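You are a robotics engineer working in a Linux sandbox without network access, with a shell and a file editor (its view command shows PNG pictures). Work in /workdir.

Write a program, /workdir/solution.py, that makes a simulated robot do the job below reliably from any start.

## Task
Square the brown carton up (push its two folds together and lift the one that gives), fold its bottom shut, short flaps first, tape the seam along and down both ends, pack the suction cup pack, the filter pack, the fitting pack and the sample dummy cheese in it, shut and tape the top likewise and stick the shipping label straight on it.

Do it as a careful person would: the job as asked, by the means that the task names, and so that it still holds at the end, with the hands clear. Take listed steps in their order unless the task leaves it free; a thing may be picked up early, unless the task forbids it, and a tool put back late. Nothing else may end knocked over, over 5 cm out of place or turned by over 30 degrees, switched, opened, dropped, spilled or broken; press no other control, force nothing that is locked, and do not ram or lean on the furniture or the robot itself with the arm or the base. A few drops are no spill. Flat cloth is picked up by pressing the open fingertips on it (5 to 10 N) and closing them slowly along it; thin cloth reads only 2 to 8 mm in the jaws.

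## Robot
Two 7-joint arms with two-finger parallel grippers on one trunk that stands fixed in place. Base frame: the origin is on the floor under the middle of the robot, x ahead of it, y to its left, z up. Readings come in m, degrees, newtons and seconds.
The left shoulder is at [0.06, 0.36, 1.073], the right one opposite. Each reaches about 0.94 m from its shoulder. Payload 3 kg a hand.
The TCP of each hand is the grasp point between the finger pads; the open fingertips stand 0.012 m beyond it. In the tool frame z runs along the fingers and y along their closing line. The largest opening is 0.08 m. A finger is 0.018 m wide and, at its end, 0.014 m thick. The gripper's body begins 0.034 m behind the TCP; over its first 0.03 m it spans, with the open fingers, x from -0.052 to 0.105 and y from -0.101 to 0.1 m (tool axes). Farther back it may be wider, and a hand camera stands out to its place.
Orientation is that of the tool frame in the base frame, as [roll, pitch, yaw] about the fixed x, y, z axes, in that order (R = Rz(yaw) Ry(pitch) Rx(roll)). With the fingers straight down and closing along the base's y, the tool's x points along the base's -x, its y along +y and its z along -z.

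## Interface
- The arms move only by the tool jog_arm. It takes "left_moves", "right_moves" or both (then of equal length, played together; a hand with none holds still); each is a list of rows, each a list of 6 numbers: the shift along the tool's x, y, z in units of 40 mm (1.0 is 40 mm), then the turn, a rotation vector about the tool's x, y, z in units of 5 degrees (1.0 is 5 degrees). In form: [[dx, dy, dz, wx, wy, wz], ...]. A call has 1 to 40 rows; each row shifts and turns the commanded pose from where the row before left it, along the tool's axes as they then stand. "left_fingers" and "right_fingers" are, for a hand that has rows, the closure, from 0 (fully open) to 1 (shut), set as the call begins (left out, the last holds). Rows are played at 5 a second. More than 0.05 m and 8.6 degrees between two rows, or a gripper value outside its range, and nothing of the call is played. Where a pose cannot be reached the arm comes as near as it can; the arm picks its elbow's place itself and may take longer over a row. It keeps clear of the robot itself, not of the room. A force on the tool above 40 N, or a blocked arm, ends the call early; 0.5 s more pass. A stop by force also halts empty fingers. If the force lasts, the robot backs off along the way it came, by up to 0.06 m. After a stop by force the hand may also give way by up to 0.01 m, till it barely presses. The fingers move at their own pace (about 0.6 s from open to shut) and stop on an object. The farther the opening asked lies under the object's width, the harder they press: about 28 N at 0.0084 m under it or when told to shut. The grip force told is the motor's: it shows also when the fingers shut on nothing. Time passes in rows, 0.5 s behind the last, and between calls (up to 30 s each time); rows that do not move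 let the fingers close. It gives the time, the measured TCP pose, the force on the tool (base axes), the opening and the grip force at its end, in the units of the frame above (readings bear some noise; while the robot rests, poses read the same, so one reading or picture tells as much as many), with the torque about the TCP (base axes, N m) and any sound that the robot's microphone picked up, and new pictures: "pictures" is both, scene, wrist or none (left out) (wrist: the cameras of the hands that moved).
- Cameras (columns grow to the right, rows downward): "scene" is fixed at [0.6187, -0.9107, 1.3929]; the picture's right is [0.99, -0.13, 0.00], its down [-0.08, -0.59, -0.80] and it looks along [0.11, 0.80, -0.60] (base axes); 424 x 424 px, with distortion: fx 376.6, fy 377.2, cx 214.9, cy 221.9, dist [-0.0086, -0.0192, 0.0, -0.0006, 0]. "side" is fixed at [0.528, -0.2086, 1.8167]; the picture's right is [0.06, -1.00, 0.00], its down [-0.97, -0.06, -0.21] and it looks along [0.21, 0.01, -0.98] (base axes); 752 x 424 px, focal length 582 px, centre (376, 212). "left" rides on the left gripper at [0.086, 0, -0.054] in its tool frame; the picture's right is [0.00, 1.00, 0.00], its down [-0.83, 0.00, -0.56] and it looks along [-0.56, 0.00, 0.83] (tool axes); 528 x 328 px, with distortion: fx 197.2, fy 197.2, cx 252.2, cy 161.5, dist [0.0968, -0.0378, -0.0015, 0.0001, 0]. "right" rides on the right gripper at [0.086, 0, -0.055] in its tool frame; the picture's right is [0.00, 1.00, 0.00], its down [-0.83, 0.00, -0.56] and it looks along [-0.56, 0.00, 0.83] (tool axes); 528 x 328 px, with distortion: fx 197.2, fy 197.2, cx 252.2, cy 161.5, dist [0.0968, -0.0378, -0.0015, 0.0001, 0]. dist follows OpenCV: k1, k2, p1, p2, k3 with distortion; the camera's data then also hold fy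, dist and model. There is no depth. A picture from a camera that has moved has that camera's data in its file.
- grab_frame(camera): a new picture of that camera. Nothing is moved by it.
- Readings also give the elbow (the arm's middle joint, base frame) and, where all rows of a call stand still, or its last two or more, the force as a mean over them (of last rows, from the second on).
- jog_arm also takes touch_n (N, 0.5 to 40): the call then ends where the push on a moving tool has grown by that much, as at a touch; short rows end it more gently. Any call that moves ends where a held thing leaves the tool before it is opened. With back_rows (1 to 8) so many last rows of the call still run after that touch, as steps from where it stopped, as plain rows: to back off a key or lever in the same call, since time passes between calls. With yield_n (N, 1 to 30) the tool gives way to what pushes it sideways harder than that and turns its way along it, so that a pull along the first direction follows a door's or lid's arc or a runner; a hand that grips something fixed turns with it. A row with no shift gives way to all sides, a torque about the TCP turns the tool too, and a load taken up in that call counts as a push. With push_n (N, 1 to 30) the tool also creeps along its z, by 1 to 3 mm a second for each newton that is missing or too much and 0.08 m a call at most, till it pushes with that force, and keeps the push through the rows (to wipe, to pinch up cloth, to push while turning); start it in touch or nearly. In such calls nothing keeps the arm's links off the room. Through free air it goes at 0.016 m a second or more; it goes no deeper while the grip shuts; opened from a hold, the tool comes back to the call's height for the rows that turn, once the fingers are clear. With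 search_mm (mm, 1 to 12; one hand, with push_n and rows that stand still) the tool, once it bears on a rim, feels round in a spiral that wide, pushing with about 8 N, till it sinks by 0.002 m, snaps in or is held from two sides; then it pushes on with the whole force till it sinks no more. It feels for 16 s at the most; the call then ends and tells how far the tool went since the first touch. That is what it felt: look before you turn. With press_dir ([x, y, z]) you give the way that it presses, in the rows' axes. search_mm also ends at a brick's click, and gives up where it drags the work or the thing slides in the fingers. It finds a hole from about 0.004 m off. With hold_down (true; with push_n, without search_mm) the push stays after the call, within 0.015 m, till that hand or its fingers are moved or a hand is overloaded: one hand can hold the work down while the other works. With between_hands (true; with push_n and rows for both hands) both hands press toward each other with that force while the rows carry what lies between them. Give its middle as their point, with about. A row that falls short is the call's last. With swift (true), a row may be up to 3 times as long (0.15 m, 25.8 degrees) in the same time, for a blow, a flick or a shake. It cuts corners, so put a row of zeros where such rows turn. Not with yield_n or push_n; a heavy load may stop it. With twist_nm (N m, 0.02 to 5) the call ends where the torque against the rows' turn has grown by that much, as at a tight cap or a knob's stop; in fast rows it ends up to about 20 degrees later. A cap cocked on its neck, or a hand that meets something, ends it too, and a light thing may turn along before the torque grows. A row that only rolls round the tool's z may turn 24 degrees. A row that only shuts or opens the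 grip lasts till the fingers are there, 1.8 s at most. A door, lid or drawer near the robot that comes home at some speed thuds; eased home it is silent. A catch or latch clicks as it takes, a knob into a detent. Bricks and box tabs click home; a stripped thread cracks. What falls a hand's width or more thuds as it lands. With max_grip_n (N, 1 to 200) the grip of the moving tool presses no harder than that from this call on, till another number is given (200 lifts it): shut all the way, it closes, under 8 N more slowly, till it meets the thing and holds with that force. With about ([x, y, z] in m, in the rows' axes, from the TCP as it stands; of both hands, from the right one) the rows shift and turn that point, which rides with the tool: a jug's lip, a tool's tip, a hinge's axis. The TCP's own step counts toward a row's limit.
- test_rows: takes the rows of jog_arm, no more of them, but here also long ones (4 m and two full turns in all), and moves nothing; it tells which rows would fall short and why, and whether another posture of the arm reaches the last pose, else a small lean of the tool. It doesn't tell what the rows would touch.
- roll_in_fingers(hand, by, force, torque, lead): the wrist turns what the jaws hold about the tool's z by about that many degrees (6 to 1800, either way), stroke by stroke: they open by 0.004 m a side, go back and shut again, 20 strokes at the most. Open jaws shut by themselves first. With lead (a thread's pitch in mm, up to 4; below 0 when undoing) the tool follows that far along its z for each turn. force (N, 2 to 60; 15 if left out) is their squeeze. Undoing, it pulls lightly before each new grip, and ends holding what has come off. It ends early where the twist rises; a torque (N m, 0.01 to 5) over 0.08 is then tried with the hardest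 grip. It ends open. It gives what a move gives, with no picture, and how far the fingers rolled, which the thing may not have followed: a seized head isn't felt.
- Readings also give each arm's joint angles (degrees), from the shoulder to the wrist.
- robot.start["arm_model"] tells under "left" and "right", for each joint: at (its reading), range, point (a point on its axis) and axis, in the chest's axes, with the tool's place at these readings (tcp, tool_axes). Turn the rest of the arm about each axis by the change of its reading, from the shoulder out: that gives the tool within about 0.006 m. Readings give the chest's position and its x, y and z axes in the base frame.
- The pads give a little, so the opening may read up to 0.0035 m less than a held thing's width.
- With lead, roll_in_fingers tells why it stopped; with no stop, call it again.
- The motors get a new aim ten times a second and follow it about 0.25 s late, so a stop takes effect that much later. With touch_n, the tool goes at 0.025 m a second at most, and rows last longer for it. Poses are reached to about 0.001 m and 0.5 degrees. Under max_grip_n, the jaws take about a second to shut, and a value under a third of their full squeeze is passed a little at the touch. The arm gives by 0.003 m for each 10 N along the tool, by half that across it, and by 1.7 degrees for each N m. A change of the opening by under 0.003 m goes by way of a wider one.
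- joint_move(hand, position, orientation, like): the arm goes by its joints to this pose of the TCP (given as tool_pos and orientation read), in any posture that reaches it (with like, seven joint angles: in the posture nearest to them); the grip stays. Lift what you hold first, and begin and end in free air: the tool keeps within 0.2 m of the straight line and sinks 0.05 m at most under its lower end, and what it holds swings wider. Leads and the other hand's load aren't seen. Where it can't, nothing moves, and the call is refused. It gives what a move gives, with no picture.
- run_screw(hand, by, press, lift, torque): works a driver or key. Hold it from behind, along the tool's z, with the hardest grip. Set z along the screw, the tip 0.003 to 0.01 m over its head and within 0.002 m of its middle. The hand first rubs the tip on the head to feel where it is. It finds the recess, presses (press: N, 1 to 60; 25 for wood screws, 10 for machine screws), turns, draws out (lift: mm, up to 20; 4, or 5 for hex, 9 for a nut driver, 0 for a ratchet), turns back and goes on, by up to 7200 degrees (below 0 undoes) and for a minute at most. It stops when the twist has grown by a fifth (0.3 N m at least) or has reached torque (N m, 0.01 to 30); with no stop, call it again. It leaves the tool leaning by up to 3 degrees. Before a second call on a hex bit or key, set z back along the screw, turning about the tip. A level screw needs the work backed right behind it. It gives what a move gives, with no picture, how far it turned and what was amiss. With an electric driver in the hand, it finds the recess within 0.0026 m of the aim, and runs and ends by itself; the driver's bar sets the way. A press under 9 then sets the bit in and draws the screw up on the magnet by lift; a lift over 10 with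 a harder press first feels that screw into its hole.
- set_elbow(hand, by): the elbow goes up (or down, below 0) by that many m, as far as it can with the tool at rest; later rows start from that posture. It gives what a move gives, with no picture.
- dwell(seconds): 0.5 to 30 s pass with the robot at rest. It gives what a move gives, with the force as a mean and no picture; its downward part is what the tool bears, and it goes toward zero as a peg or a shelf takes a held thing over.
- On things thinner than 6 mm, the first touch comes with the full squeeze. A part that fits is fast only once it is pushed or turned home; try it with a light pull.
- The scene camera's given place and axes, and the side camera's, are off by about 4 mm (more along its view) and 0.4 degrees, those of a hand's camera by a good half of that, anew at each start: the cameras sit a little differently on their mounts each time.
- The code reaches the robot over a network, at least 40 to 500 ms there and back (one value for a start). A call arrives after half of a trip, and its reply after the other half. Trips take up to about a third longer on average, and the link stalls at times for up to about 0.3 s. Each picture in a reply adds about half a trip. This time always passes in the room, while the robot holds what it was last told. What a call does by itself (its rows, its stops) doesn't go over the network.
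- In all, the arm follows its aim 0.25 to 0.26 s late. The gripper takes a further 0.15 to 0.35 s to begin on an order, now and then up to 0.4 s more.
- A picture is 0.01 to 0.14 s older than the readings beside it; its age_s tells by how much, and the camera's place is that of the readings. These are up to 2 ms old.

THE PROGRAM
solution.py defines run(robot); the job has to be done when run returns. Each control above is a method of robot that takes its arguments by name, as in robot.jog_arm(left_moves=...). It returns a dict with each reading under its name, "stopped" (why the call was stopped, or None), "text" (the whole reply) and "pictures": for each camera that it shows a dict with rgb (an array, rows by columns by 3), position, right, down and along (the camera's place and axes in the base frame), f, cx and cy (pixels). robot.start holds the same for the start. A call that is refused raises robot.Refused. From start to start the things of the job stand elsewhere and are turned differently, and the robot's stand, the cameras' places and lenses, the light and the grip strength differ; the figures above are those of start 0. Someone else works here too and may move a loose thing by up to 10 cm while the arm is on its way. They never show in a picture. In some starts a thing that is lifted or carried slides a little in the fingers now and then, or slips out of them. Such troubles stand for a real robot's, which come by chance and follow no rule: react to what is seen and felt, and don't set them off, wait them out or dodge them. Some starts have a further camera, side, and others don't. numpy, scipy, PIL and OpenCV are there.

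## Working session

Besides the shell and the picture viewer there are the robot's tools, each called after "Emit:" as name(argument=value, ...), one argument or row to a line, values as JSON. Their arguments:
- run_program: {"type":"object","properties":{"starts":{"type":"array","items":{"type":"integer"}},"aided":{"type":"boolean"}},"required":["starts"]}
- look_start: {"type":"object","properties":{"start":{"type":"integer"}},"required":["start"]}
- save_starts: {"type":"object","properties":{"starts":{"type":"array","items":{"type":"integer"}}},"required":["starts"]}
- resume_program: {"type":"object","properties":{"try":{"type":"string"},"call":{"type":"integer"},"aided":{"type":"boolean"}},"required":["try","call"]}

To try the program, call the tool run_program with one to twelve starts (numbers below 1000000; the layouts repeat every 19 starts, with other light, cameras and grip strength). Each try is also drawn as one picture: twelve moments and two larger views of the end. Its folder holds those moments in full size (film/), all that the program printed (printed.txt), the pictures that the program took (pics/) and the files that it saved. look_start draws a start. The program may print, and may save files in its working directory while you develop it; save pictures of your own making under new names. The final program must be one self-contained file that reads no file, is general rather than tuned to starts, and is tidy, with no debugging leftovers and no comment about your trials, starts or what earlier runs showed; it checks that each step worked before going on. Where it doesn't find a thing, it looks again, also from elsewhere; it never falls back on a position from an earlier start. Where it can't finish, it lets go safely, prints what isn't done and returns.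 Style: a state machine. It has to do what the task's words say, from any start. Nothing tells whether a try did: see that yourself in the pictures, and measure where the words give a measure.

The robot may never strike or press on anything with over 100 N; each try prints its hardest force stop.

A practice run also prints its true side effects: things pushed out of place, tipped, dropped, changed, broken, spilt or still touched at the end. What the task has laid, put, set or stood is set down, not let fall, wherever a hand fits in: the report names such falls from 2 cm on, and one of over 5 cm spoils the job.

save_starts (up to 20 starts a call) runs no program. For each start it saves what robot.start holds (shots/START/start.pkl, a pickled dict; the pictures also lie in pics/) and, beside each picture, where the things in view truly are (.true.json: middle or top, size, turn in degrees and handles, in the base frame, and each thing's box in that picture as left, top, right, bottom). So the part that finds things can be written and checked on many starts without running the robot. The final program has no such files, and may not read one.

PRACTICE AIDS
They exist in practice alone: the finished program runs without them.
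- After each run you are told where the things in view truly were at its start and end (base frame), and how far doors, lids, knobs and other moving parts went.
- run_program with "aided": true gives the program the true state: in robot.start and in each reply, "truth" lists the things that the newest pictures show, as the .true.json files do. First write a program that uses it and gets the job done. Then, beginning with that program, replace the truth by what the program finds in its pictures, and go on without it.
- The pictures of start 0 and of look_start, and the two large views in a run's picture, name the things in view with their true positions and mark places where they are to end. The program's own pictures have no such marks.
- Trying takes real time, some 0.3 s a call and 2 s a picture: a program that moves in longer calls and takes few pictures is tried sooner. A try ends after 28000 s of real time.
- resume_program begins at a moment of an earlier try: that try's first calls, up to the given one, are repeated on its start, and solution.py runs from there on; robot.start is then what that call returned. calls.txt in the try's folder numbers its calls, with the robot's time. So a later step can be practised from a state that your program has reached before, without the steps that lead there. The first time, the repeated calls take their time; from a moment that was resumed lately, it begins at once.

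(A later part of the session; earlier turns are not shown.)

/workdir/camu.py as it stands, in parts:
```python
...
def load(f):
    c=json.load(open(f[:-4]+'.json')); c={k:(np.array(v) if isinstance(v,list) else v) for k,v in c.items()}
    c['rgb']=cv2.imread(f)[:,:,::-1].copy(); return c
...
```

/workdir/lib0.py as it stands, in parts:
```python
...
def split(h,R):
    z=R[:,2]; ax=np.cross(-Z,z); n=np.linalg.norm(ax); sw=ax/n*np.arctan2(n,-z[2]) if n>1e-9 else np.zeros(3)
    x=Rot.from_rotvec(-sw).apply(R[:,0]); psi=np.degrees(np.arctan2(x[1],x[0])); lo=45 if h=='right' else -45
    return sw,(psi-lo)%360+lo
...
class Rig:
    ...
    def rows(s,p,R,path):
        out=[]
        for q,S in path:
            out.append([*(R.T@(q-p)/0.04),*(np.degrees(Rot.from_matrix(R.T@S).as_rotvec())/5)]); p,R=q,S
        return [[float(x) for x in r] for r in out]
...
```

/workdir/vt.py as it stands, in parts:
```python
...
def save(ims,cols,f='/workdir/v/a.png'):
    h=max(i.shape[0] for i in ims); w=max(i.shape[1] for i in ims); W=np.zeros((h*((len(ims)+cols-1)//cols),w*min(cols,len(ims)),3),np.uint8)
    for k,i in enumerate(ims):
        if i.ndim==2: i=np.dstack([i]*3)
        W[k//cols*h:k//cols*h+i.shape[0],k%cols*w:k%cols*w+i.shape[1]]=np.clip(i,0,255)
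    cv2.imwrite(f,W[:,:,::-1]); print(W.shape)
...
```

```bash
cd /workdir && sed -n 860,1170p src/p6_job.py
```

```text
            if arms.pose("right").p[2] - rest.p[2] > 0.02:
                raise Setback("the tape gun doesn't come down on the table")
            arms.grip("right", 0.3)
            arms.go("right", arms.aim["right"].up(0.1), step=0.025)
        self.load, self.site.gun = None, home
        gun = self.see_gun()
        if gun is None:
            return self.fetch_gun
        self.site.gun = gun
        astray = norm(gun.at(0.1) - home.at(0.1)) > 0.035 or abs(gun.yaw - home.yaw) > 20
        if not astray:
            self.done("put the tape gun back")
        if self.flaps != "taped":
            return self.see_seam if self.flaps == "shut" else self.see_again
        return self.take_gun if astray and self.tries["take_gun"] < 8 else self.check_tape

    def fetch_gun(self):
        """Looks for a tape gun that has fallen, and takes one step toward having it lie ready."""
        if self.tries["fetch_gun"] > 14:
            raise Setback("the tape gun doesn't come to lie ready")
        if self.flaps == "shut":
            self.open_and_rise("left")
            self.flaps = "ajar"
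        self.see_box()
        pose, box, site = self.see_fallen_gun(), self.box, copy(self.site)
        gun = Place(at_height(pose.p + pose.R @ GunModel.HANDLE, self.table), azimuth(pose.R[:, 0]))
        face, drawn_in = round(pose.R[2, 2]), box.p[0] < self.spot.p[0] - 0.03
        self.site.gun, site.gun = gun, None
        if face > 0 and self.lies_ready(gun, spare=0.012):
            if drawn_in:
                return self.shift_box(self.spot.p)
            return self.take_gun if self.flaps == "taped" else self.fold_right_flap
        solids = site.loose() + [Solid(box, (0.11, 0.08), box.p[2] + 0.03)]
        goal = self.on_table(max(0.72, site.edge + 0.16), box.p[1] - 0.36)
        turn = face and norm(gun.at(0.09) - goal) < 0.17 and site.gun_turn(gun, face, goal, solids)
        if turn:
            return self.turn_gun(gun, *turn)
        push = site.gun_push(pose, gun, face, goal, solids)
        if push:
            return self.push_gun(*push, 10 if face else 6)
        if drawn_in:
            raise Setback("the right hand can't get at the fallen tape gun")
        return self.shift_box(self.spot.at(-0.06))

    def shift_box(self, spot):
        """Slides the carton between both hands, away from a gun behind it or back again."""
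        half, goal = self.squeeze(45), Place(at_height(spot, self.box.p[2]), 0.0)
        way = [(self.box, half), (goal, half), (goal, 0.1)]
        self.arms.move(*([on_wall(place, hand, span, 45) for place, span in way] for hand in HANDS), step=0.008)
        self.box = goal
        self.stand_by(*HANDS)
        return self.fetch_gun

    def push_gun(self, grip, way, force):
        """Presses on the gun's head and draws it along the way."""
        arms = self.arms
        self.travel(right=way[-1].up(0.09), rf=grip.closure)
        arms.go("right", [arms.within_reach("right", pose.up(0.09)) for pose in way[::-1]], step=0.02)
        if not arms.go("right", grip.pose.up(-0.025), touch_n=3, step=0.005):
            raise Setback("the tape gun's head is not to be felt")
        arms.press("right", force)
        way = [pose.at_height(arms.aim["right"].p[2]) for pose in way[1:]]
        arms.press("right", force, to=way, step=0.001 * force)
        arms.go("right", arms.within_reach("right", arms.aim["right"].up(0.09)), step=0.02)
        return self.fetch_gun

    def turn_gun(self, gun, grip, goal, end):
        """Lets the gun hang from a light pinch, turns it and lays it down over its head, with its hub up."""
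        arms = self.arms
        self.travel(right=arms.within_reach("right", grip.pose.up(0.09)), rf=grip.closure)
        self.reach_in(right=grip.pose)
        self.load = grip._replace(pose=None)
        arms.go("right", [grip.pose] * 7, 1, max_grip_n=14)
        way = [Pose(gun.at(0.08, 0, 0.33), frame(-Z, grip.pose.R[:, 0])), Pose(goal.at(0.11, 0, 0.33), end.R)]
        arms.go("right", [arms.within_reach("right", pose) for pose in way], step=0.02, turn=6)
        if not arms.go("right", arms.aim["right"].up(-0.08), touch_n=2, step=0.004):
            raise Setback("the tape gun doesn't hang from the fingers")
        arc = [arms.aim["right"].shifted(-0.28 * (sin(k) * goal.along + (1 - cos(k)) * Z)) for k in (10, 20, 30)]
        arms.press("right", 2, to=arc, step=0.008)
        arms.go("right", [arc[-1].shifted(-0.06 * (goal.along + Z)), end.up(0.03)], step=0.012)
        arms.go("right", end.up(-0.004), touch_n=6, step=0.004)
        arms.grip("right", grip.closure, max_grip_n=200)
        self.load = None
        arms.go("right", arms.aim["right"].up(0.1), step=0.025)
        return self.fetch_gun

    def check_tape(self):
        """Looks at the seam from above and at both ends."""
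        arms = self.arms
        contrasts = list(tape_contrast(self.see_box(), self.box, [(a, 0.002) for a in np.linspace(-0.095, 0.095, 11)]))
        self.tape_on_seam = max(contrasts) > 0.2
        for end in (-1, 1):
            view = pointing(self.box.at(0.095 * end, 0, 0.04), -end * self.box.along, 90)
            arms.go("right", [arms.within_reach("right", view.up(0.04)), view])
            contrasts += list(tape_contrast(self.look("right"), self.box, [(0.108 * end, -h) for h in (0.009, 0.028)]))
            arms.go("right", arms.within_reach("right", view.up(0.06)))
        if min(contrasts) < 0.2:
            self.flaps = "ajar"
            raise Setback("tape is missing from the seam or from an end")
        self.done("shut and tape its top" if self.upright else "shut and tape its bottom")
        return self.take_label if self.upright else self.turn_over

    def squeeze(self, dip):
        """Brings both hands against the carton's long walls, and gives half the span at which they hold it."""
        arms, box = self.arms, self.box
        self.travel(**{hand: on_wall(box, hand, 0.097, dip) for hand in HANDS}, lf=0, rf=0)
        if not arms.move(*(on_wall(box, hand, 0.07, dip) for hand in HANDS), touch_n=5, step=0.004):
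            raise Setback("the carton is not between the hands")
        spans = [SIDE[hand] * (arms.pose(hand).p - on_wall(box, hand, 0, dip).p) @ box.across for hand in HANDS]
        if abs(np.mean(spans) - 0.079) > 0.005:
            raise Setback("the hands are not on the carton's walls")
        return np.mean(spans) - 0.0025

    def turn_over(self):
        """Lifts the carton between both hands, turns it end over end and sets it on its taped bottom."""
        arms, box = self.arms, self.box

        def both(half, dip, roll=0.0, lift=0.0, homeward=0.0):
            place = Place(box.p + homeward * at_height(self.spot.p - box.p, 0), (1 - homeward) * box.yaw)
            return [on_wall(place, hand, half, dip, roll).up(lift) for hand in HANDS]

        half, drop = self.squeeze(40), self.RIM[False] - self.RIM[True] - 0.004
        way = [both(half, 40)] * 2 + [both(half, 40 - 40 * f, 0, 0.1 * f) for f in np.linspace(0.1, 1, 10)]
        way += [both(half, 0, roll, 0.1, roll / 180) for roll in range(15, 181, 15)]
        way += [both(half, -32 * f, 180, 0.1 - (0.085 + drop) * f, 1) for f in np.linspace(0.1, 1, 10)]
        arms.move(*zip(*way), step=0.02, turn=6)
        if (arms.force("left") - arms.force("right")) @ box.across < 2.5:
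            raise Setback("the carton has slipped from between the hands")
        arms.move(*both(half, -32, 180, -drop - 0.012, 1), touch_n=2, step=0.003)
        self.flaps, self.skew, self.upright, self.tape_on_seam = "up", 0.0, True, False
        arms.move(*([arms.aim[hand].shifted(SIDE[hand] * d * Y) for d in (0.02, 0.04)] for hand in HANDS))
        self.cruise = self.table + 0.24
        self.box = Place(self.spot.at(0, 0, self.RIM[True]), 0.0)
        self.stand_by(*HANDS)
        return self.see_again

    # ------------------------------------------------------------ packing

    def berth(self, item):
        """Where an item is to stand in the carton: on the floor, else on the pile that it fills best or the lowest."""
        floor, options = self.table + self.FLOOR, []
        for end in (1, -1):
            place = Place(self.box.at(end * 0.037), self.box.yaw + 90 * (1 - end))
            rim = footprint(place, *item.spans) + item.aside * place.along
            under = [solid for solid in self.packed if solid.place.outside(rim, solid.half).min() < -0.002]
            base, cost = max(under, key=lambda solid: solid.top, default=None), 0
            if base:
                spare = self.box.p[2] - 0.0155 - base.top - item.size[2]
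                cost = (spare if spare > 0 else 1 - spare) + 0.5 * (base.place.outside(place.p, base.half) > 0)
            options.append((cost, Place(at_height(place.p, base.top if base else floor), place.yaw)))
        return min(options, key=lambda option: option[0])[1]

    def pack(self):
        """Brings the next item within the right hand's reach or, once it is, sets it into the carton."""
        arms, site, box = self.arms, self.site, self.box
        if not site.items:
            return self.fold_short_flaps
        if self.tries["pack"] > 30:
            raise Setback("packing makes no headway")
        item = next(iter(site.items))
        grip = site.packing_grip(item, box)
        if grip is None:
            move = site.fetch_plan(item, box)
            if move is None:
                site.items[item] = self.see_item(item)
                raise Setback(f"no hand can get at the {item.name}")
            self.shift_item(*move, site.open_box(box))
            return self.pack
        grip = self.hover(item, grip)
        if grip is None:
            return self.pack
        self.pick(grip)
        berth = self.berth(item)
        pose = pointing(berth.at(0, 0, item.size[2] - item.depth), berth.along, 90)
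        self.travel(right=pose.at_height(box.p[2] + 0.125))
        self.check_grip()
        arms.go("right", pose.at_height(box.p[2] + 0.085))
        stacked = berth.p[2] > self.table + 0.02
        arms.go("right", pose.up(-0.003), touch_n=16 if stacked else 24, step=0.005)
        if arms.pose("right").p[2] - pose.p[2] > (0.012 if stacked else 0.032):
            raise Setback(f"the {item.name} doesn't go down into the carton")
        arms.grip("right", 1 - (grip.width + 0.012) / OPENING)
        self.load = None
        arms.go("right", pose.at_height(box.p[2] + 0.1), step=0.025)
        return self.check_packed

    def check_packed(self):
        """Looks whether the item whose turn it is lies in the carton, and notes the room that it takes there."""
        item = next(iter(self.site.items))
        berth = self.berth(item)
        shot = self.see_box(berth.along)
        floor = at_height(self.box.p, self.table + self.FLOOR)
        inside = 0.085, 0.06
        place = item.find([shot], at_height(floor, berth.p[2]), inside) or item.find([shot], floor, inside)
        if place or item.glimpsed(shot, level_grid(floor + 0.04 * Z, (0.095, 0.065), 0.003)):
            place = place or berth
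            self.packed.append(Solid(place, item.half, place.p[2] + item.size[2]))
            del self.site.items[item]
            self.done("pack the " + item.name)
        return self.pack

    # ------------------------------------------------------------ the label

    def take_label(self):
        arms, site = self.arms, self.site
        hand, moved = site.label_plan(self.box, 0.018 if self.tries["take_label"] == 1 else 0.004)
        if norm(moved.p - self.box.p) > 0.01:
            self.push_aside(moved)
            return self.take_label
        old = site.label
        self.stand_by(OTHER[hand], beside=old.p[1])
        site.label = self.see_label([self.look_from(hand, old.p[0] - 0.06, old.p[1], self.table + 0.22)])
        if norm(site.label.p - old.p) > 0.02 and self.tries["take_label"] < 8:
            return self.take_label
        grip, way = site.label_grip(hand), site.label.along
        self.travel(**{hand: grip.shifted(-0.035 * way), hand[0] + "f": 0.5})
        self.reach_in(**{hand: grip}, force=4)
        # The lower jaw lifts the stiff label's edge to the jaws' slant before they shut, lest they lever it.
        arms.grip(hand, 0.75)
        arms.go(hand, grip.shifted(0.016 * Z + 0.003 * way), step=0.004)
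        for closure in (0.9, 1):
            arms.grip(hand, closure)
        arms.go(hand, grip.shifted(0.07 * Z - 0.04 * way), step=0.006)
        self.labeller = hand
        return self.lay_label

    def push_aside(self, goal):
        self.stand_by("left", beside=goal.p[1])
        self.travel(right=on_wall(self.box, "right", 0.095, 45), rf=0)
        self.arms.go("right", on_wall(goal, "right", 0.075, 45), step=0.008)
        self.arms.go("right", on_wall(goal, "right", 0.1, 45))
        self.box = goal
        self.see_box()

    def lay_label(self):
        """One hand lays the label's free end on the carton, and the other one's camera sees that it is straight."""
        arms, box, hand = self.arms, self.box, self.labeller
        presser, label = OTHER[hand], label_place(box)
        view, goal = on_label(label, presser, 0.07, 0.065), label.at(0.031)
        lay = Pose(label.at(-0.052, 0, 0.036), frame(box.along - Z, SIDE[hand] * box.across))
        self.stand_by(presser, beside=box.p[1])
        self.travel(**{hand: lay.up(0.03), hand[0] + "f": 1})
        arms.go(hand, lay, step=0.008)
        self.travel(**{presser: arms.within_reach(presser, view), presser[0] + "f": 0})
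        end = LABEL_END.find([self.look(presser)], goal, (0.009, 0.04))
        if end is None:
            shot = self.look_from(presser, *self.site.label.at(-0.08)[:2], self.table + 0.24)
            if LABEL.find([shot], self.site.label.p, (0.03, 0.03)):
                raise Setback("the label has stayed on its feeder")
            # A label that sits askew in the jaws doesn't reach down as far.
            lay = lay.shifted(0.008 * (box.along - Z))
            arms.go(hand, lay, step=0.004)
            self.travel(**{presser: arms.within_reach(presser, view)})
            end = LABEL_END.find([self.look(presser)], goal, (0.009, 0.04))
        for _ in range(3):
            if end and (abs(end.yaw - box.yaw) > 3 or norm(end.p - goal) > 0.007):
                former, lay = lay, lay.turned(rot(Z, box.yaw - end.yaw), end.p).shifted(goal - end.p)
                arms.go(hand, [former.up(0.025), lay.up(0.025), lay], step=0.008, turn=4)
                end = LABEL_END.find([self.look(presser)], goal, (0.009, 0.04))
        return self.pin_label

    def pin_label(self):
        """The free hand presses the label's end on, and the other one lets go."""
        arms, box, hand, label = self.arms, self.box, self.labeller, label_place(self.box)
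        presser, lay = OTHER[hand], arms.aim[hand]
        arms.go(presser, on_label(label, presser, 0.036, 0.025), self.DAB_CLOSURE[presser], step=0.015)
        if not arms.go(presser, on_label(label, presser, 0.036, -0.01), touch_n=6, step=0.004):
            raise Setback("the carton's top is not to be felt")
        arms.press(presser, 8, rows=5, hold_down=True)
        arms.grip(hand, 0.85)
        arms.go(hand, lay.shifted(-0.04 * box.along), step=0.005)
        arms.go(hand, lay.shifted(-0.05 * box.along + 0.03 * Z + 0.25 * SIDE[hand] * box.across))
        self.stand_by(hand, beside=box.p[1])
        arms.true_up(presser)
        arms.go(presser, arms.aim[presser].up(0.04), step=0.015)
        return self.press_label

    def press_label(self):
        """Looks where the label has come to lie and presses it on along its length."""
        arms, hand = self.arms, OTHER[self.labeller]
        label = STUCK_LABEL.find([self.see_box()], self.box.p, (0.08, 0.06))
        if label is None and self.tries["lay_label"] < 3:
            # It may have clung to the fingers that brought it.
            return self.lay_label
        label = label or label_place(self.box)
        self.stand_by(self.labeller, beside=self.box.p[1])
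        self.travel(**{hand: on_label(label, hand, 0.042, 0.035), hand[0] + "f": self.DAB_CLOSURE[hand]})
        for a in (0.042, 0, -0.04):
            arms.go(hand, on_label(label, hand, a, 0.014), step=0.015)
            if not arms.go(hand, on_label(label, hand, a, -0.012), touch_n=8, step=0.003):
                raise Setback("the label is not to be felt")
            arms.go(hand, arms.aim[hand].up(0.025), step=0.012)
        return self.check_label

    def check_label(self):
        label = STUCK_LABEL.find([self.see_box()], self.box.p, (0.08, 0.06))
        self.stand_by(*HANDS, beside=self.box.p[1])
        if not label or abs(label.yaw - self.box.yaw) > 6:
            raise Setback("the label is not to be seen straight on the carton")
        self.done("stick the label on")
        return None


def run(robot):
    Job(robot).run()
```

```bash
cd /workdir && cat > /tmp/fin2.py <<'EOF'
import os,glob,json,numpy as np,cv2
from PIL import Image
R=os.environ['R']; rows=[]
for d in sorted(glob.glob(f'/workdir/runs/{R}_start*'),key=lambda s:int(s.split('start')[1])):
    fs=sorted(glob.glob(d+'/pics/*_right.json')); meta=[json.load(open(f)) for f in fs]
    def isend(m,z): return abs(m['position'][2]-z)<0.012 and abs(m['along'][2]+0.83)<0.02 and abs(abs(m['along'][0])-0.56)<0.03 and abs(m['position'][1]+.2)<.1
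    tiles=[]
    for z in (0.74+.172+.107,0.74+.098+.107):
        idx=[i for i in range(1,len(meta)-1) if isend(meta[i],z) and isend(meta[i+1],z) and meta[i]['along'][0]*meta[i+1]['along'][0]<0]
        for k in (-1,0,1):
            tiles.append(fs[idx[-1]+k] if idx else None)
    tiles.append(fs[-1])
    row=[]
    for f in tiles:
        if f is None: row.append(np.zeros((130,210,3),np.uint8)); continue
        im=Image.open(f.replace('.json','.png')).convert('RGB').crop((62,20,442,255)).resize((210,130),Image.LANCZOS)
        row.append(np.array(im))
    im=np.ascontiguousarray(np.hstack(row)); cv2.putText(im,d.split('start')[1],(2,14),0,.5,(255,255,255),1)
    rows.append(im)
Image.fromarray(np.vstack(rows)).save('/workdir/v/a.png')
EOF
cp /tmp/fin2.py tools/; rm -f v/a.png; R=096 python3 - < /tmp/fin2.py; cat runs/096_start240/printed.txt; awk '{print $1,$2,$4}' runs/096_start240/calls.txt | sed -n '60,130p' | tr '\n' ';'
```

```text
fold_short_flaps: stopped in row 9 (right hand): the arm was blocked (upper arm on the other arm); the commanded pose is now the measured one
The job is done.
60 141.7 jog_arm;61 142.8 jog_arm;62 145.6 jog_arm;63 149.6 jog_arm;64 149.8 grab_frame;65 158.7 jog_arm;66 161.4 jog_arm;67 162.9 jog_arm;68 168.4 jog_arm;69 181.1 dwell;70 184.6 jog_arm;71 186.5 jog_arm;72 188.0 jog_arm;73 190.8 jog_arm;74 196.5 jog_arm;75 196.7 grab_frame;76 203.0 jog_arm;77 205.3 jog_arm;78 209.2 jog_arm;79 210.7 jog_arm;80 214.5 jog_arm;81 217.9 jog_arm;82 221.1 jog_arm;83 223.0 jog_arm;84 224.5 jog_arm;85 227.1 jog_arm;86 229.0 jog_arm;87 230.5 jog_arm;88 233.6 jog_arm;89 236.7 jog_arm;90 236.9 grab_frame;91 241.6 jog_arm;92 243.7 jog_arm;93 247.6 jog_arm;94 249.1 jog_arm;95 252.9 jog_arm;96 256.3 jog_arm;97 259.6 jog_arm;98 262.9 jog_arm;99 266.4 jog_arm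;100 270.5 jog_arm;101 272.2 jog_arm;102 274.8 dwell;103 276.3 jog_arm;104 278.4 jog_arm;105 282.2 jog_arm;106 284.5 jog_arm;107 289.3 jog_arm;108 292.6 jog_arm;109 295.7 jog_arm;110 299.0 jog_arm;111 300.2 jog_arm;112 302.5 jog_arm;113 305.0 jog_arm;114 308.1 jog_arm;115 311.6 jog_arm;116 314.3 jog_arm;117 317.7 jog_arm;118 320.4 jog_arm;119 323.6 jog_arm;120 325.1 jog_arm;121 328.4 jog_arm;122 328.6 grab_frame;123 332.9 jog_arm;124 333.1 grab_frame;125 336.6 jog_arm;126 338.7 jog_arm;127 340.6 jog_arm;128 344.0 jog_arm;129 350.9 jog_arm;130 351.1 grab_frame;
```

View /workdir/v/a.png

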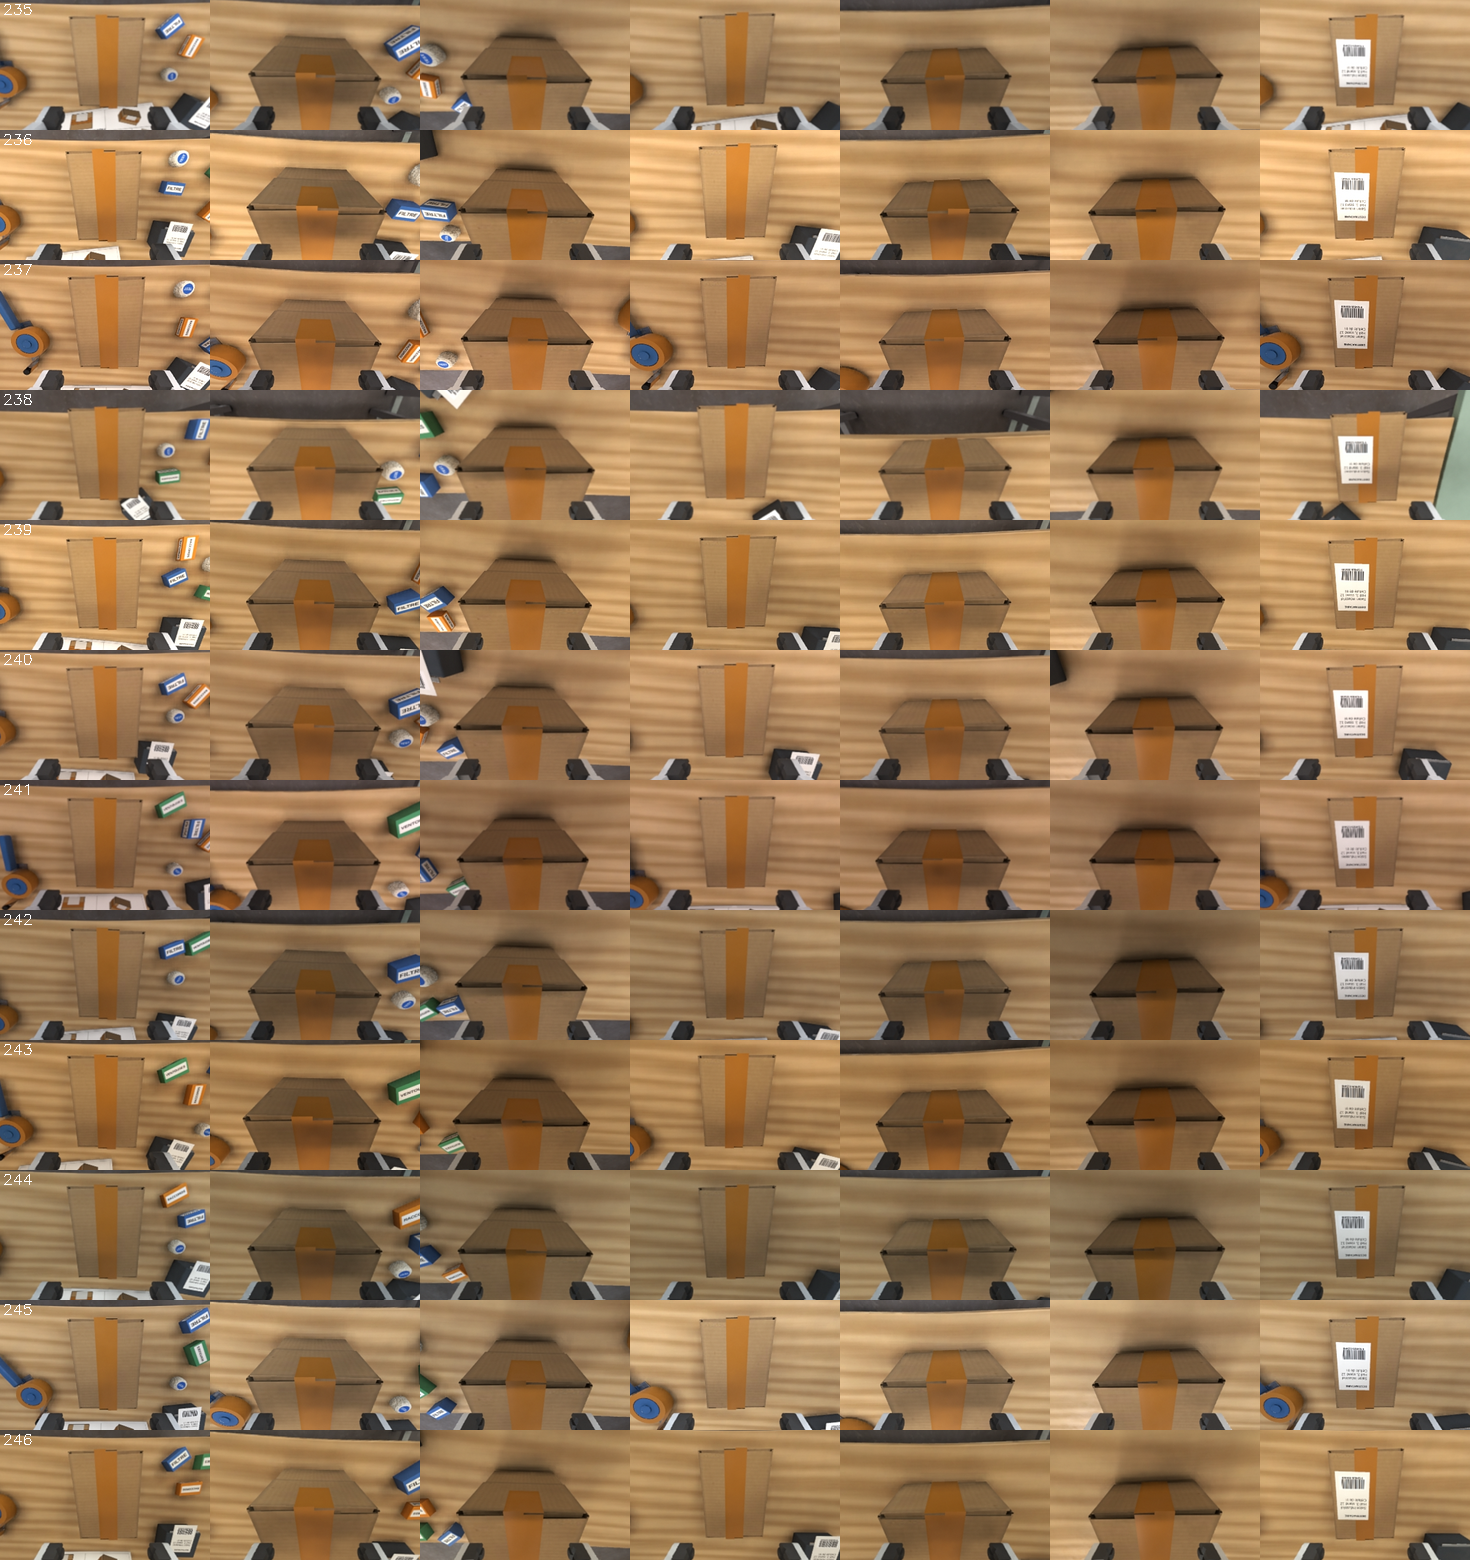

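```bash
cd /workdir && grep -l "blocked" runs/0[5-9]*/printed.txt | while read f; do echo "$f: $(grep -h blocked $f | cut -c1-120 | head -2)"; done; echo; cat runs/07[2-9]_*/printed.txt runs/08[12]_*/printed.txt runs/09[56]_*/printed.txt | grep -v "^STATE" | sed -E 's/[0-9]+(\.[0-9]+)?/N/g' | cut -c1-110 | sort | uniq -c | sort -rn | head -40
```

```text
runs/057_start91/printed.txt: fold_short_flaps: stopped in row 12 (right hand): the arm was blocked (upper arm on the other arm); the commanded pose i
take_gun: stopped in row 9 (right hand): the arm was blocked; the commanded pose is now the measured one
runs/064_start97/printed.txt: fetch_gun: stopped in row 39 (right hand): the arm was blocked (forearm on something outside); the commanded pose is now
runs/066_start144/printed.txt: fold_short_flaps: stopped in row 11 (left hand): the arm was blocked (arm near the other arm); the commanded pose is now
runs/096_start240/printed.txt: fold_short_flaps: stopped in row 9 (right hand): the arm was blocked (upper arm on the other arm); the commanded pose is

     83 The job is done.
     13 pack: stopped in row N (right hand): the held thing left the tool; the commanded pose is now the measured one
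     11 return_gun: stopped in row N (right hand): the held thing left the tool; the commanded pose is now the measure
     11 pack: the right hand's jaws read N m instead of N m
      9 take_gun: stopped in row N (right hand): the held thing left the tool; the commanded pose is now the measured 
      9 aim_gun: stopped in row N (right hand): the held thing left the tool; the commanded pose is now the measured o
      8 pack: stopped in row N (left hand): the held thing left the tool; the commanded pose is now the measured one
      5 return_gun: a pose was out of reach
      5 pack: a hand met something on its way in
      5 cut_tape: the tape gun's roller has missed the carton
      4 spread_flaps: a long flap was missed
      4 see_seam: the carton has moved under the left hand
      4 fetch_gun: the right hand can't get at the fallen tape gun
      4 clear_room: the left hand's jaws read N m instead of N m
      4 clear_room: stopped in row N (left hand): the held thing left the tool; the commanded pose is now the measured
      4 Not done: shut and tape its bottom; pack the suction cup pack; pack the filter pack; pack the fitting pack; pa
      2 while letting go: stopped in row N (left hand): the held thing left the tool; the commanded pose is now the me
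      2 time N
      2 stopped stopped in row N (left hand): the force on the tool passed its limit at N N (the readings are from aft
      2 spread_flaps: a hand met something on its way in
      2 right_tool_pos [N, -N, N]
      2 right_grip_width N
      2 right_elbow [N, -N, N]
      2 right_contact_force [N, N, -N]
      2 pack: the left hand's jaws read N m instead of N m
      2 left_tool_pos [N, -N, N]
      2 left_elbow [N, N, N]
      2 clear_room: stopped in row N (right hand): the held thing left the tool; the commanded pose is now the measure
      2 clear_room: a hand met something on its way in
      2 Not done: pack the suction cup pack; pack the filter pack; pack the fitting pack; pack the sample dummy cheese
      1 while letting go: a pose was out of reach
      1 true_up: a pose was out of reach
      1 take_gun: the right hand's jaws read N m instead of N m
      1 square_up: the fingers are not at the carton's folds
      1 square_up: stopped in row N (right hand): the force on the tool passed its limit at N N (the readings are from
      1 see_again: the carton is not to be seen
      1 right_orientation [N, N, -N]
      1 right_orientation [N, -N, N]
      1 right_joint angles [-N, N, N, N, N, N, N]
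      1 right_joint angles [-N, N, N, N, N, N, -N]
```

```bash
cd /workdir && cat src/dev1.py && cat src/dev0.py && cat kin.py | head -60
```

```text
# ======== dev harness
import zlib
_orig_find=Pattern.find
def _logged_find(self,shots,centre,half,yaws=None):
    r=_orig_find(self,shots,centre,half,yaws)
    name={id(i.pattern):i.name for i in ITEMS}.get(id(self)) or {id(FLAT_CARTON):'brown carton',id(LABEL):'shipping label',id(STUCK_LABEL):'shipping label',id(LABEL_END):'label end'}.get(id(self))
    if name:
        t=TRUTH.get(name)
        if r is None: log('    find',name,'NONE')
        elif t:
            c=np.array(t['centre'])+(.075*heading(t['yaw']) if name=='brown carton' else 0)
            log('    find %s at %.3f %.3f yaw %.0f score %.2f err %.1f %.1f mm %.1f deg'%(name,*r.p[:2],r.yaw,r.score,*(1e3*(r.p-c)[:2]),wrap(r.yaw-t['yaw'],90)))
        else: log('    find %s at %.3f %.3f yaw %.0f score %.2f'%(name,*r.p[:2],r.yaw,r.score))
    return r
Pattern.find=_logged_find
def _wrap_tumbled(c):
    f=c.find_tumbled
    def g(self,*a):
        r=f(self,*a); t=TRUTH.get(self.name,{}); log('    tumbled',self.name,r and (r[0].p,round(r[0].yaw),round(r[0].score,2),r[1]),'| true',t.get('centre'),t.get('yaw'),t.get('tilt')); return r
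    c.find_tumbled=g
_wrap_tumbled(Pack); _wrap_tumbled(Cheese)
_orig_gun=find_gun
def find_gun(shots,centre,half):
    r=_orig_gun(shots,centre,half); t=TRUTH.get('blue tape gun')
    log('    find gun',r and (r.p,round(r.yaw,1),round(r.score,2)),t and (t.get('handles'),t['yaw'])); return r
_orig_fallen=GunModel.find
def _fallen(m,*a):
    r=_orig_fallen(m,*a); t=TRUTH.get('blue tape gun')
    log('    fallen gun',r and ('roll',r.p.round(3),'handle',(r.p+r.R@m.HANDLE).round(3),round(azimuth(r.R[:,0])),round(r.R[2,2])),t and (t.get('handles'),t['yaw'],t['tilt'])); return r
GunModel.find=_fallen
_orig_roller=find_roller
def find_roller(*a):
    r=_orig_roller(*a); t=SPY[0].fresh.get('blue tape gun'); log('    roller',r,'tilt',SPY[0].job.gun_tilt,t and t.get('tilt')); return r
def true_box(T,rim):
    f,b=T['brown carton'],T['brown carton back wall']; F,B=np.array(f['centre']),np.array(b['centre'])
    yaw=wrap(f['yaw'],180); d=(B-F)*np.sign(B[1]-F[1]); c=(F+B)/2
    if 'brown carton left wall' in T: skew=(T['brown carton left wall']['now']-90)*(1 if rim>.88 else -1)
    else: skew=azimuth(d)-90-yaw
    return Place(at_height(c,rim),float(yaw+0)),float(skew)
def flapstr(new):
    c=new.get('brown carton',{})
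    return ' '.join([str(c.get('centre')),'yaw',str(c.get('yaw')),'tilt',str(c.get('tilt'))]+sorted(''.join(w[0] for w in k.split()[2:4])+'='+str(round(v['now'])) for k,v in new.items() if 'now' in v))
_real_box=globals().get('find_box')
SPY=[None]
def find_box(shot,box,*a,**k):
    spy=SPY[0]; T=dict(spy.fresh)
    if AIDED_BOX and not('brown carton' in T and 'brown carton back wall' in T):
        spy.grab_frame(camera='scene'); T.update(spy.fresh)
    ok='brown carton' in T and 'brown carton back wall' in T
    t=true_box(T,box.p[2]) if ok else None
    if ok: log('    truebox %s yaw %.1f skew %.1f |'%(t[0].p,t[0].yaw,t[1]),flapstr(T))
    if AIDED_BOX: return t
    r=_real_box(shot,box,*a,**k); log('    box %s yaw %.1f skew %.1f score %.2f'%(r[0].p,r[0].yaw,r[1],r[0].score),*a[1:]); return r
DEBUG_ANGLES=True
_cover=tape_contrast
def tape_contrast(*a):
    r=_cover(*a); log('    tape cover',np.round(r if len(r)>2 else _cover(*a[:2],a[2]+[(a[2][0][0],-.046)]),2)); return r
_place=Job.roller_place
def _logged_place(self):
    r=_place(self); log('    rollerplace %.4f %.4f'%r); return r
Job.roller_place=_logged_place
_wait=Arms.wait
def _logged_wait(self,seconds):
    _wait(self,seconds)
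    if TRUTH and DEBUG_ANGLES: angles(self)
Arms.wait=_logged_wait
def enc(x):
    if isinstance(x,Item): return ('#item',ITEMS.index(x))
    if isinstance(x,tuple) and hasattr(x,'_fields'): return ('#nt',type(x).__name__,[enc(v) for v in x])
    if isinstance(x,Site): return ('#site',{k:enc(v) for k,v in x.__dict__.items() if k not in('arms','grid')})
    if isinstance(x,Counter): return ('#cnt',dict(x))
    if isinstance(x,dict): return ('#dict',[(enc(k),enc(v)) for k,v in x.items()])
    if isinstance(x,list): return [enc(v) for v in x]
    if isinstance(x,np.ndarray) and x.size>1000: return x.astype(np.float16)
    return x
def dec(x,job):
    if isinstance(x,tuple) and x and isinstance(x[0],str) and x[0].startswith('#'):
        if x[0]=='#item': return ITEMS[x[1]]
        if x[0]=='#nt': return globals()[x[1]](*[dec(v,job) for v in x[2]])
        if x[0]=='#cnt': return Counter(x[1])
        if x[0]=='#dict': return {dec(k,job):dec(v,job) for k,v in x[1]}
        s=Site.__new__(Site); s.__dict__={k:dec(v,job) for k,v in x[1].items()}; s.arms=job.arms; s.__dict__.setdefault('blocked',[]); s.grid=level_grid((*s.MIDDLE,s.table),s.HALF,s.PITCH); return s
    if isinstance(x,list): return [dec(v,job) for v in x]
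    if isinstance(x,np.ndarray) and x.dtype==np.float16: return x.astype(np.float32)
    return x
def run(robot):
    global BASE
    spy=SPY[0]=Spy(robot); names=[n for n in STATES]
    def wrapstate(n):
        f=getattr(Job,n)
        def g(self):
            call=spy.n+BASE
            key=n+('_top' if self.upright else '')
            spy.job=self; spy.state=key
            log('STATE',key,'call',call,'t=%.0f'%self.arms.reply['time'],_time.strftime('%H:%M:%S',_time.gmtime()),'LF %.1f'%self.arms.force('left')[2])
            d={k:enc(v) for k,v in self.__dict__.items() if k not in('robot','arms','survey')}
            open('state_%03d_%s.pkl'%(call,key),'wb').write(zlib.compress(pickle.dumps((n,call,d,enc(self.arms.aim)))))
            if key in STOP: return None
            try: return f(self)
            except (Setback,spy.Refused): raise
            except Exception: log('BUG',traceback.format_exc()); raise
        g.__name__=n; setattr(Job,n,g)
    for n in names: wrapstate(n)
    if RESUME:
        n,BASE,d,aim=pickle.loads(zlib.decompress(base64.b64decode(RESUME)))
        job=Job.__new__(Job); job.robot=spy
        if 'chest position' not in spy.start: spy.start['chest position']=[0,0,1.073]
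        fresh=Job(spy); job.__dict__.update(fresh.__dict__); job.__dict__.update({k:dec(v,job) for k,v in d.items()}); job.arms.aim=dec(aim,job)
        job.survey=getattr(job,FIRST or n)
    else: job=Job(spy)
    try: job.run()
    except Exception: log(traceback.format_exc()); raise
    log('END t=%.0f calls %d'%(job.arms.reply['time'],spy.n+BASE))

# ======== dev shim
import builtins, pickle, base64, time as _time, traceback
_LOG=open('log.txt','w')
np.set_printoptions(precision=4, suppress=True, linewidth=200)
def log(*a,**k): builtins.print(*a,**k,file=_LOG,flush=True)
def print(*a,**k): builtins.print(*a,**k); log('PRINT',*a,**k)
TRUTH={}
class Spy:
    def __init__(s,r):
        s.r=r; s.start=r.start; s.Refused=r.Refused; s.n=0; s.fresh={}; s.note(r.start); s.pic=0
    def note(s,o):
        t=o.get('truth')
        if t:
            s.fresh={x['name']:x for x in (t['things'] if isinstance(t,dict) else t)}; TRUTH.update(s.fresh)
    def __getattr__(s,name):
        f=getattr(s.r,name)
        def call(**k):
            s.n+=1
            try: o=f(**k)
            except s.r.Refused as e:
                log('#',s.n+BASE,name,'REFUSED',e); raise
            s.note(o)
            if name=='grab_frame':
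                p=dict(o['pictures'][k['camera']]); p['truth']=s.fresh if o.get('truth') else {}
                p['rgb']=cv2.imencode('.png',np.ascontiguousarray(p['rgb']))[1]
                p['caller']=[f.name for f in traceback.extract_stack()[-6:-1]]
                h=k['camera']
                if h in HANDS and getattr(s,'job',None):
                    p['tool']=tuple(s.job.arms.pose(h)); p['extra']={'box':s.job.box and tuple(s.job.box),'state':s.state}
                    if h in s.job.mount: p['mount']=s.job.mount[h]; p['wood']=s.job.wood[h]
                pickle.dump(p,open('shot_%03d_%s.pkl'%(s.n+BASE,k['camera']),'wb'))
                log('#',s.n+BASE,'look',k['camera'],p['caller'][-3:-1]); return o
            if 'time' not in o: return o
            hs=[h for h in HANDS if h+'_moves' in k or k.get('hand')==h] or HANDS
            who=[f for f in traceback.extract_stack()[:-1] if f.name not in ('move','go','grip','press','swing_to','call')][-1]
            out=f"# {s.n+BASE} {who.name}:{who.lineno} t={o['time']:.0f}"
            for h in hs:
                out+=' %s[%.3f %.3f %.3f] F[%.1f %.1f %.1f] w%.4f g%.0f q[%s]'%(h[0].upper(),*o[h+'_tool_pos'],*o[h+'_contact_force'],o[h+'_grip_width'],o[h+'_grasp_force'],' '.join('%.0f'%q for q in o[h+'_joint angles']))
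            for l in o['text'].split('\n'):
                if l.startswith('heard') or 'out of reach' in l: out+=' >>'+l[:200]
            if o['stopped']: out+=' STOP '+('touch' if 'as was asked' in o['stopped'] else o['stopped'][:150])
            log(out); return o
        return call
BASE=0
def angles(arms,cam='scene'):
    arms.robot.fresh={}; arms.robot.grab_frame(camera=cam); new=arms.robot.fresh; c=new.get('brown carton',{})
    log('    truth',c.get('centre'),c.get('yaw'),c.get('tilt'),*sorted(''.join(w[0] for w in k.split()[2:4])+'='+str(round(v['now'])) for k,v in new.items() if 'now' in v))
import numpy as np
from scipy.spatial.transform import Rotation as Rot
np.set_printoptions(precision=3, suppress=True, linewidth=160)
X,Y,Z=np.eye(3)
DOWN=np.diag([-1.,1,-1])
def rot(axis, deg):
    a=np.array(axis,float); return Rot.from_rotvec(a/np.linalg.norm(a)*np.radians(deg)).as_matrix()
def zaxis(z,xhint):
    z=np.array(z,float); z/=np.linalg.norm(z); x=np.array(xhint,float); x=x-z*(x@z); x/=np.linalg.norm(x)
    return np.array([x,np.cross(z,x),z]).T
import pickle
M=pickle.load(open('/workdir/shots/0/start.pkl','rb'))['arm_model']
def rv(a,t):
    K=np.array([[0,-a[2],a[1]],[a[2],0,-a[0]],[-a[1],a[0],0]]); return np.eye(3)+np.sin(t)*K+(1-np.cos(t))*K@K
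class Arm:
    def __init__(s,h):
        m=M[h]; s.at=np.array(m['at']); s.lim=np.array(m['range']); s.P=np.array(m['point'])+[0,0,1.073]
        s.A=np.array(m['axis']); s.A/=np.linalg.norm(s.A,axis=1)[:,None]; s.tcp=np.array(m['tcp'])+[0,0,1.073]; s.R0=Rot.from_matrix(np.array(m['tool_axes']).T).as_matrix()
    def fk(s,q):
        R=np.eye(3); t=np.zeros(3); P=[];A=[]
        for i in range(7):
            P.append(R@s.P[i]+t); A.append(R@s.A[i])
            r=rv(s.A[i],np.radians(q[i]-s.at[i])); t=t+R@(s.P[i]-r@s.P[i]); R=R@r
        return R@s.tcp+t,R@s.R0,np.array(P),np.array(A)
    def ik(s,p,R,q,it=60,center=0.3):
        q=np.array(q,float); mid=s.lim.mean(1); half=(s.lim[:,1]-s.lim[:,0])/2
        for k in range(it):
            pp,RR,P,A=s.fk(q)
            e=np.r_[p-pp,0.3*Rot.from_matrix(R@RR.T).as_rotvec()]
            J=np.r_[np.cross(A,pp-P).T,0.3*A.T]
            Ji=J.T@np.linalg.inv(J@J.T+1e-4*np.eye(6))
            g=-center*((q-mid)/half)**5*(k<it-8)
            d=Ji@e+(np.eye(7)-np.linalg.pinv(J)@J)@g
            d*=min(1,0.2/max(1e-9,abs(d).max()))
            q=np.clip(q+np.degrees(d),s.lim[:,0],s.lim[:,1])
        pp,RR,P,A=s.fk(q)
        return q,np.linalg.norm(p-pp)+0.3*Rot.from_matrix(R@RR.T).magnitude()
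    def margin(s,q): return np.minimum(q-s.lim[:,0],s.lim[:,1]-q)
    def follow(s,poses,q=None,n=6,show=True):
        q=s.at.copy() if q is None else q; out=[]
        for p,R in poses:
            p0,R0,_,_=s.fk(q); w=Rot.from_matrix(R0.T@R).as_rotvec(); worst=0; mm=999
            for j in range(1,n+1):
                q,e=s.ik(p0+(np.array(p)-p0)*j/n,R0@Rot.from_rotvec(w*j/n).as_matrix(),q,it=22); worst=max(worst,e); mm=min(mm,s.margin(q).min())
            out.append((q,worst,mm))
            if show: print('  ',np.array(p),'q',np.round(q).astype(int),'err %.3f'%worst,'margin %.0f'%mm,'j',s.margin(q).argmin()+1,'elbow',np.round(s.fk(q)[2][3],2))
        return out
L,Rr=Arm('left'),Arm('right')
```

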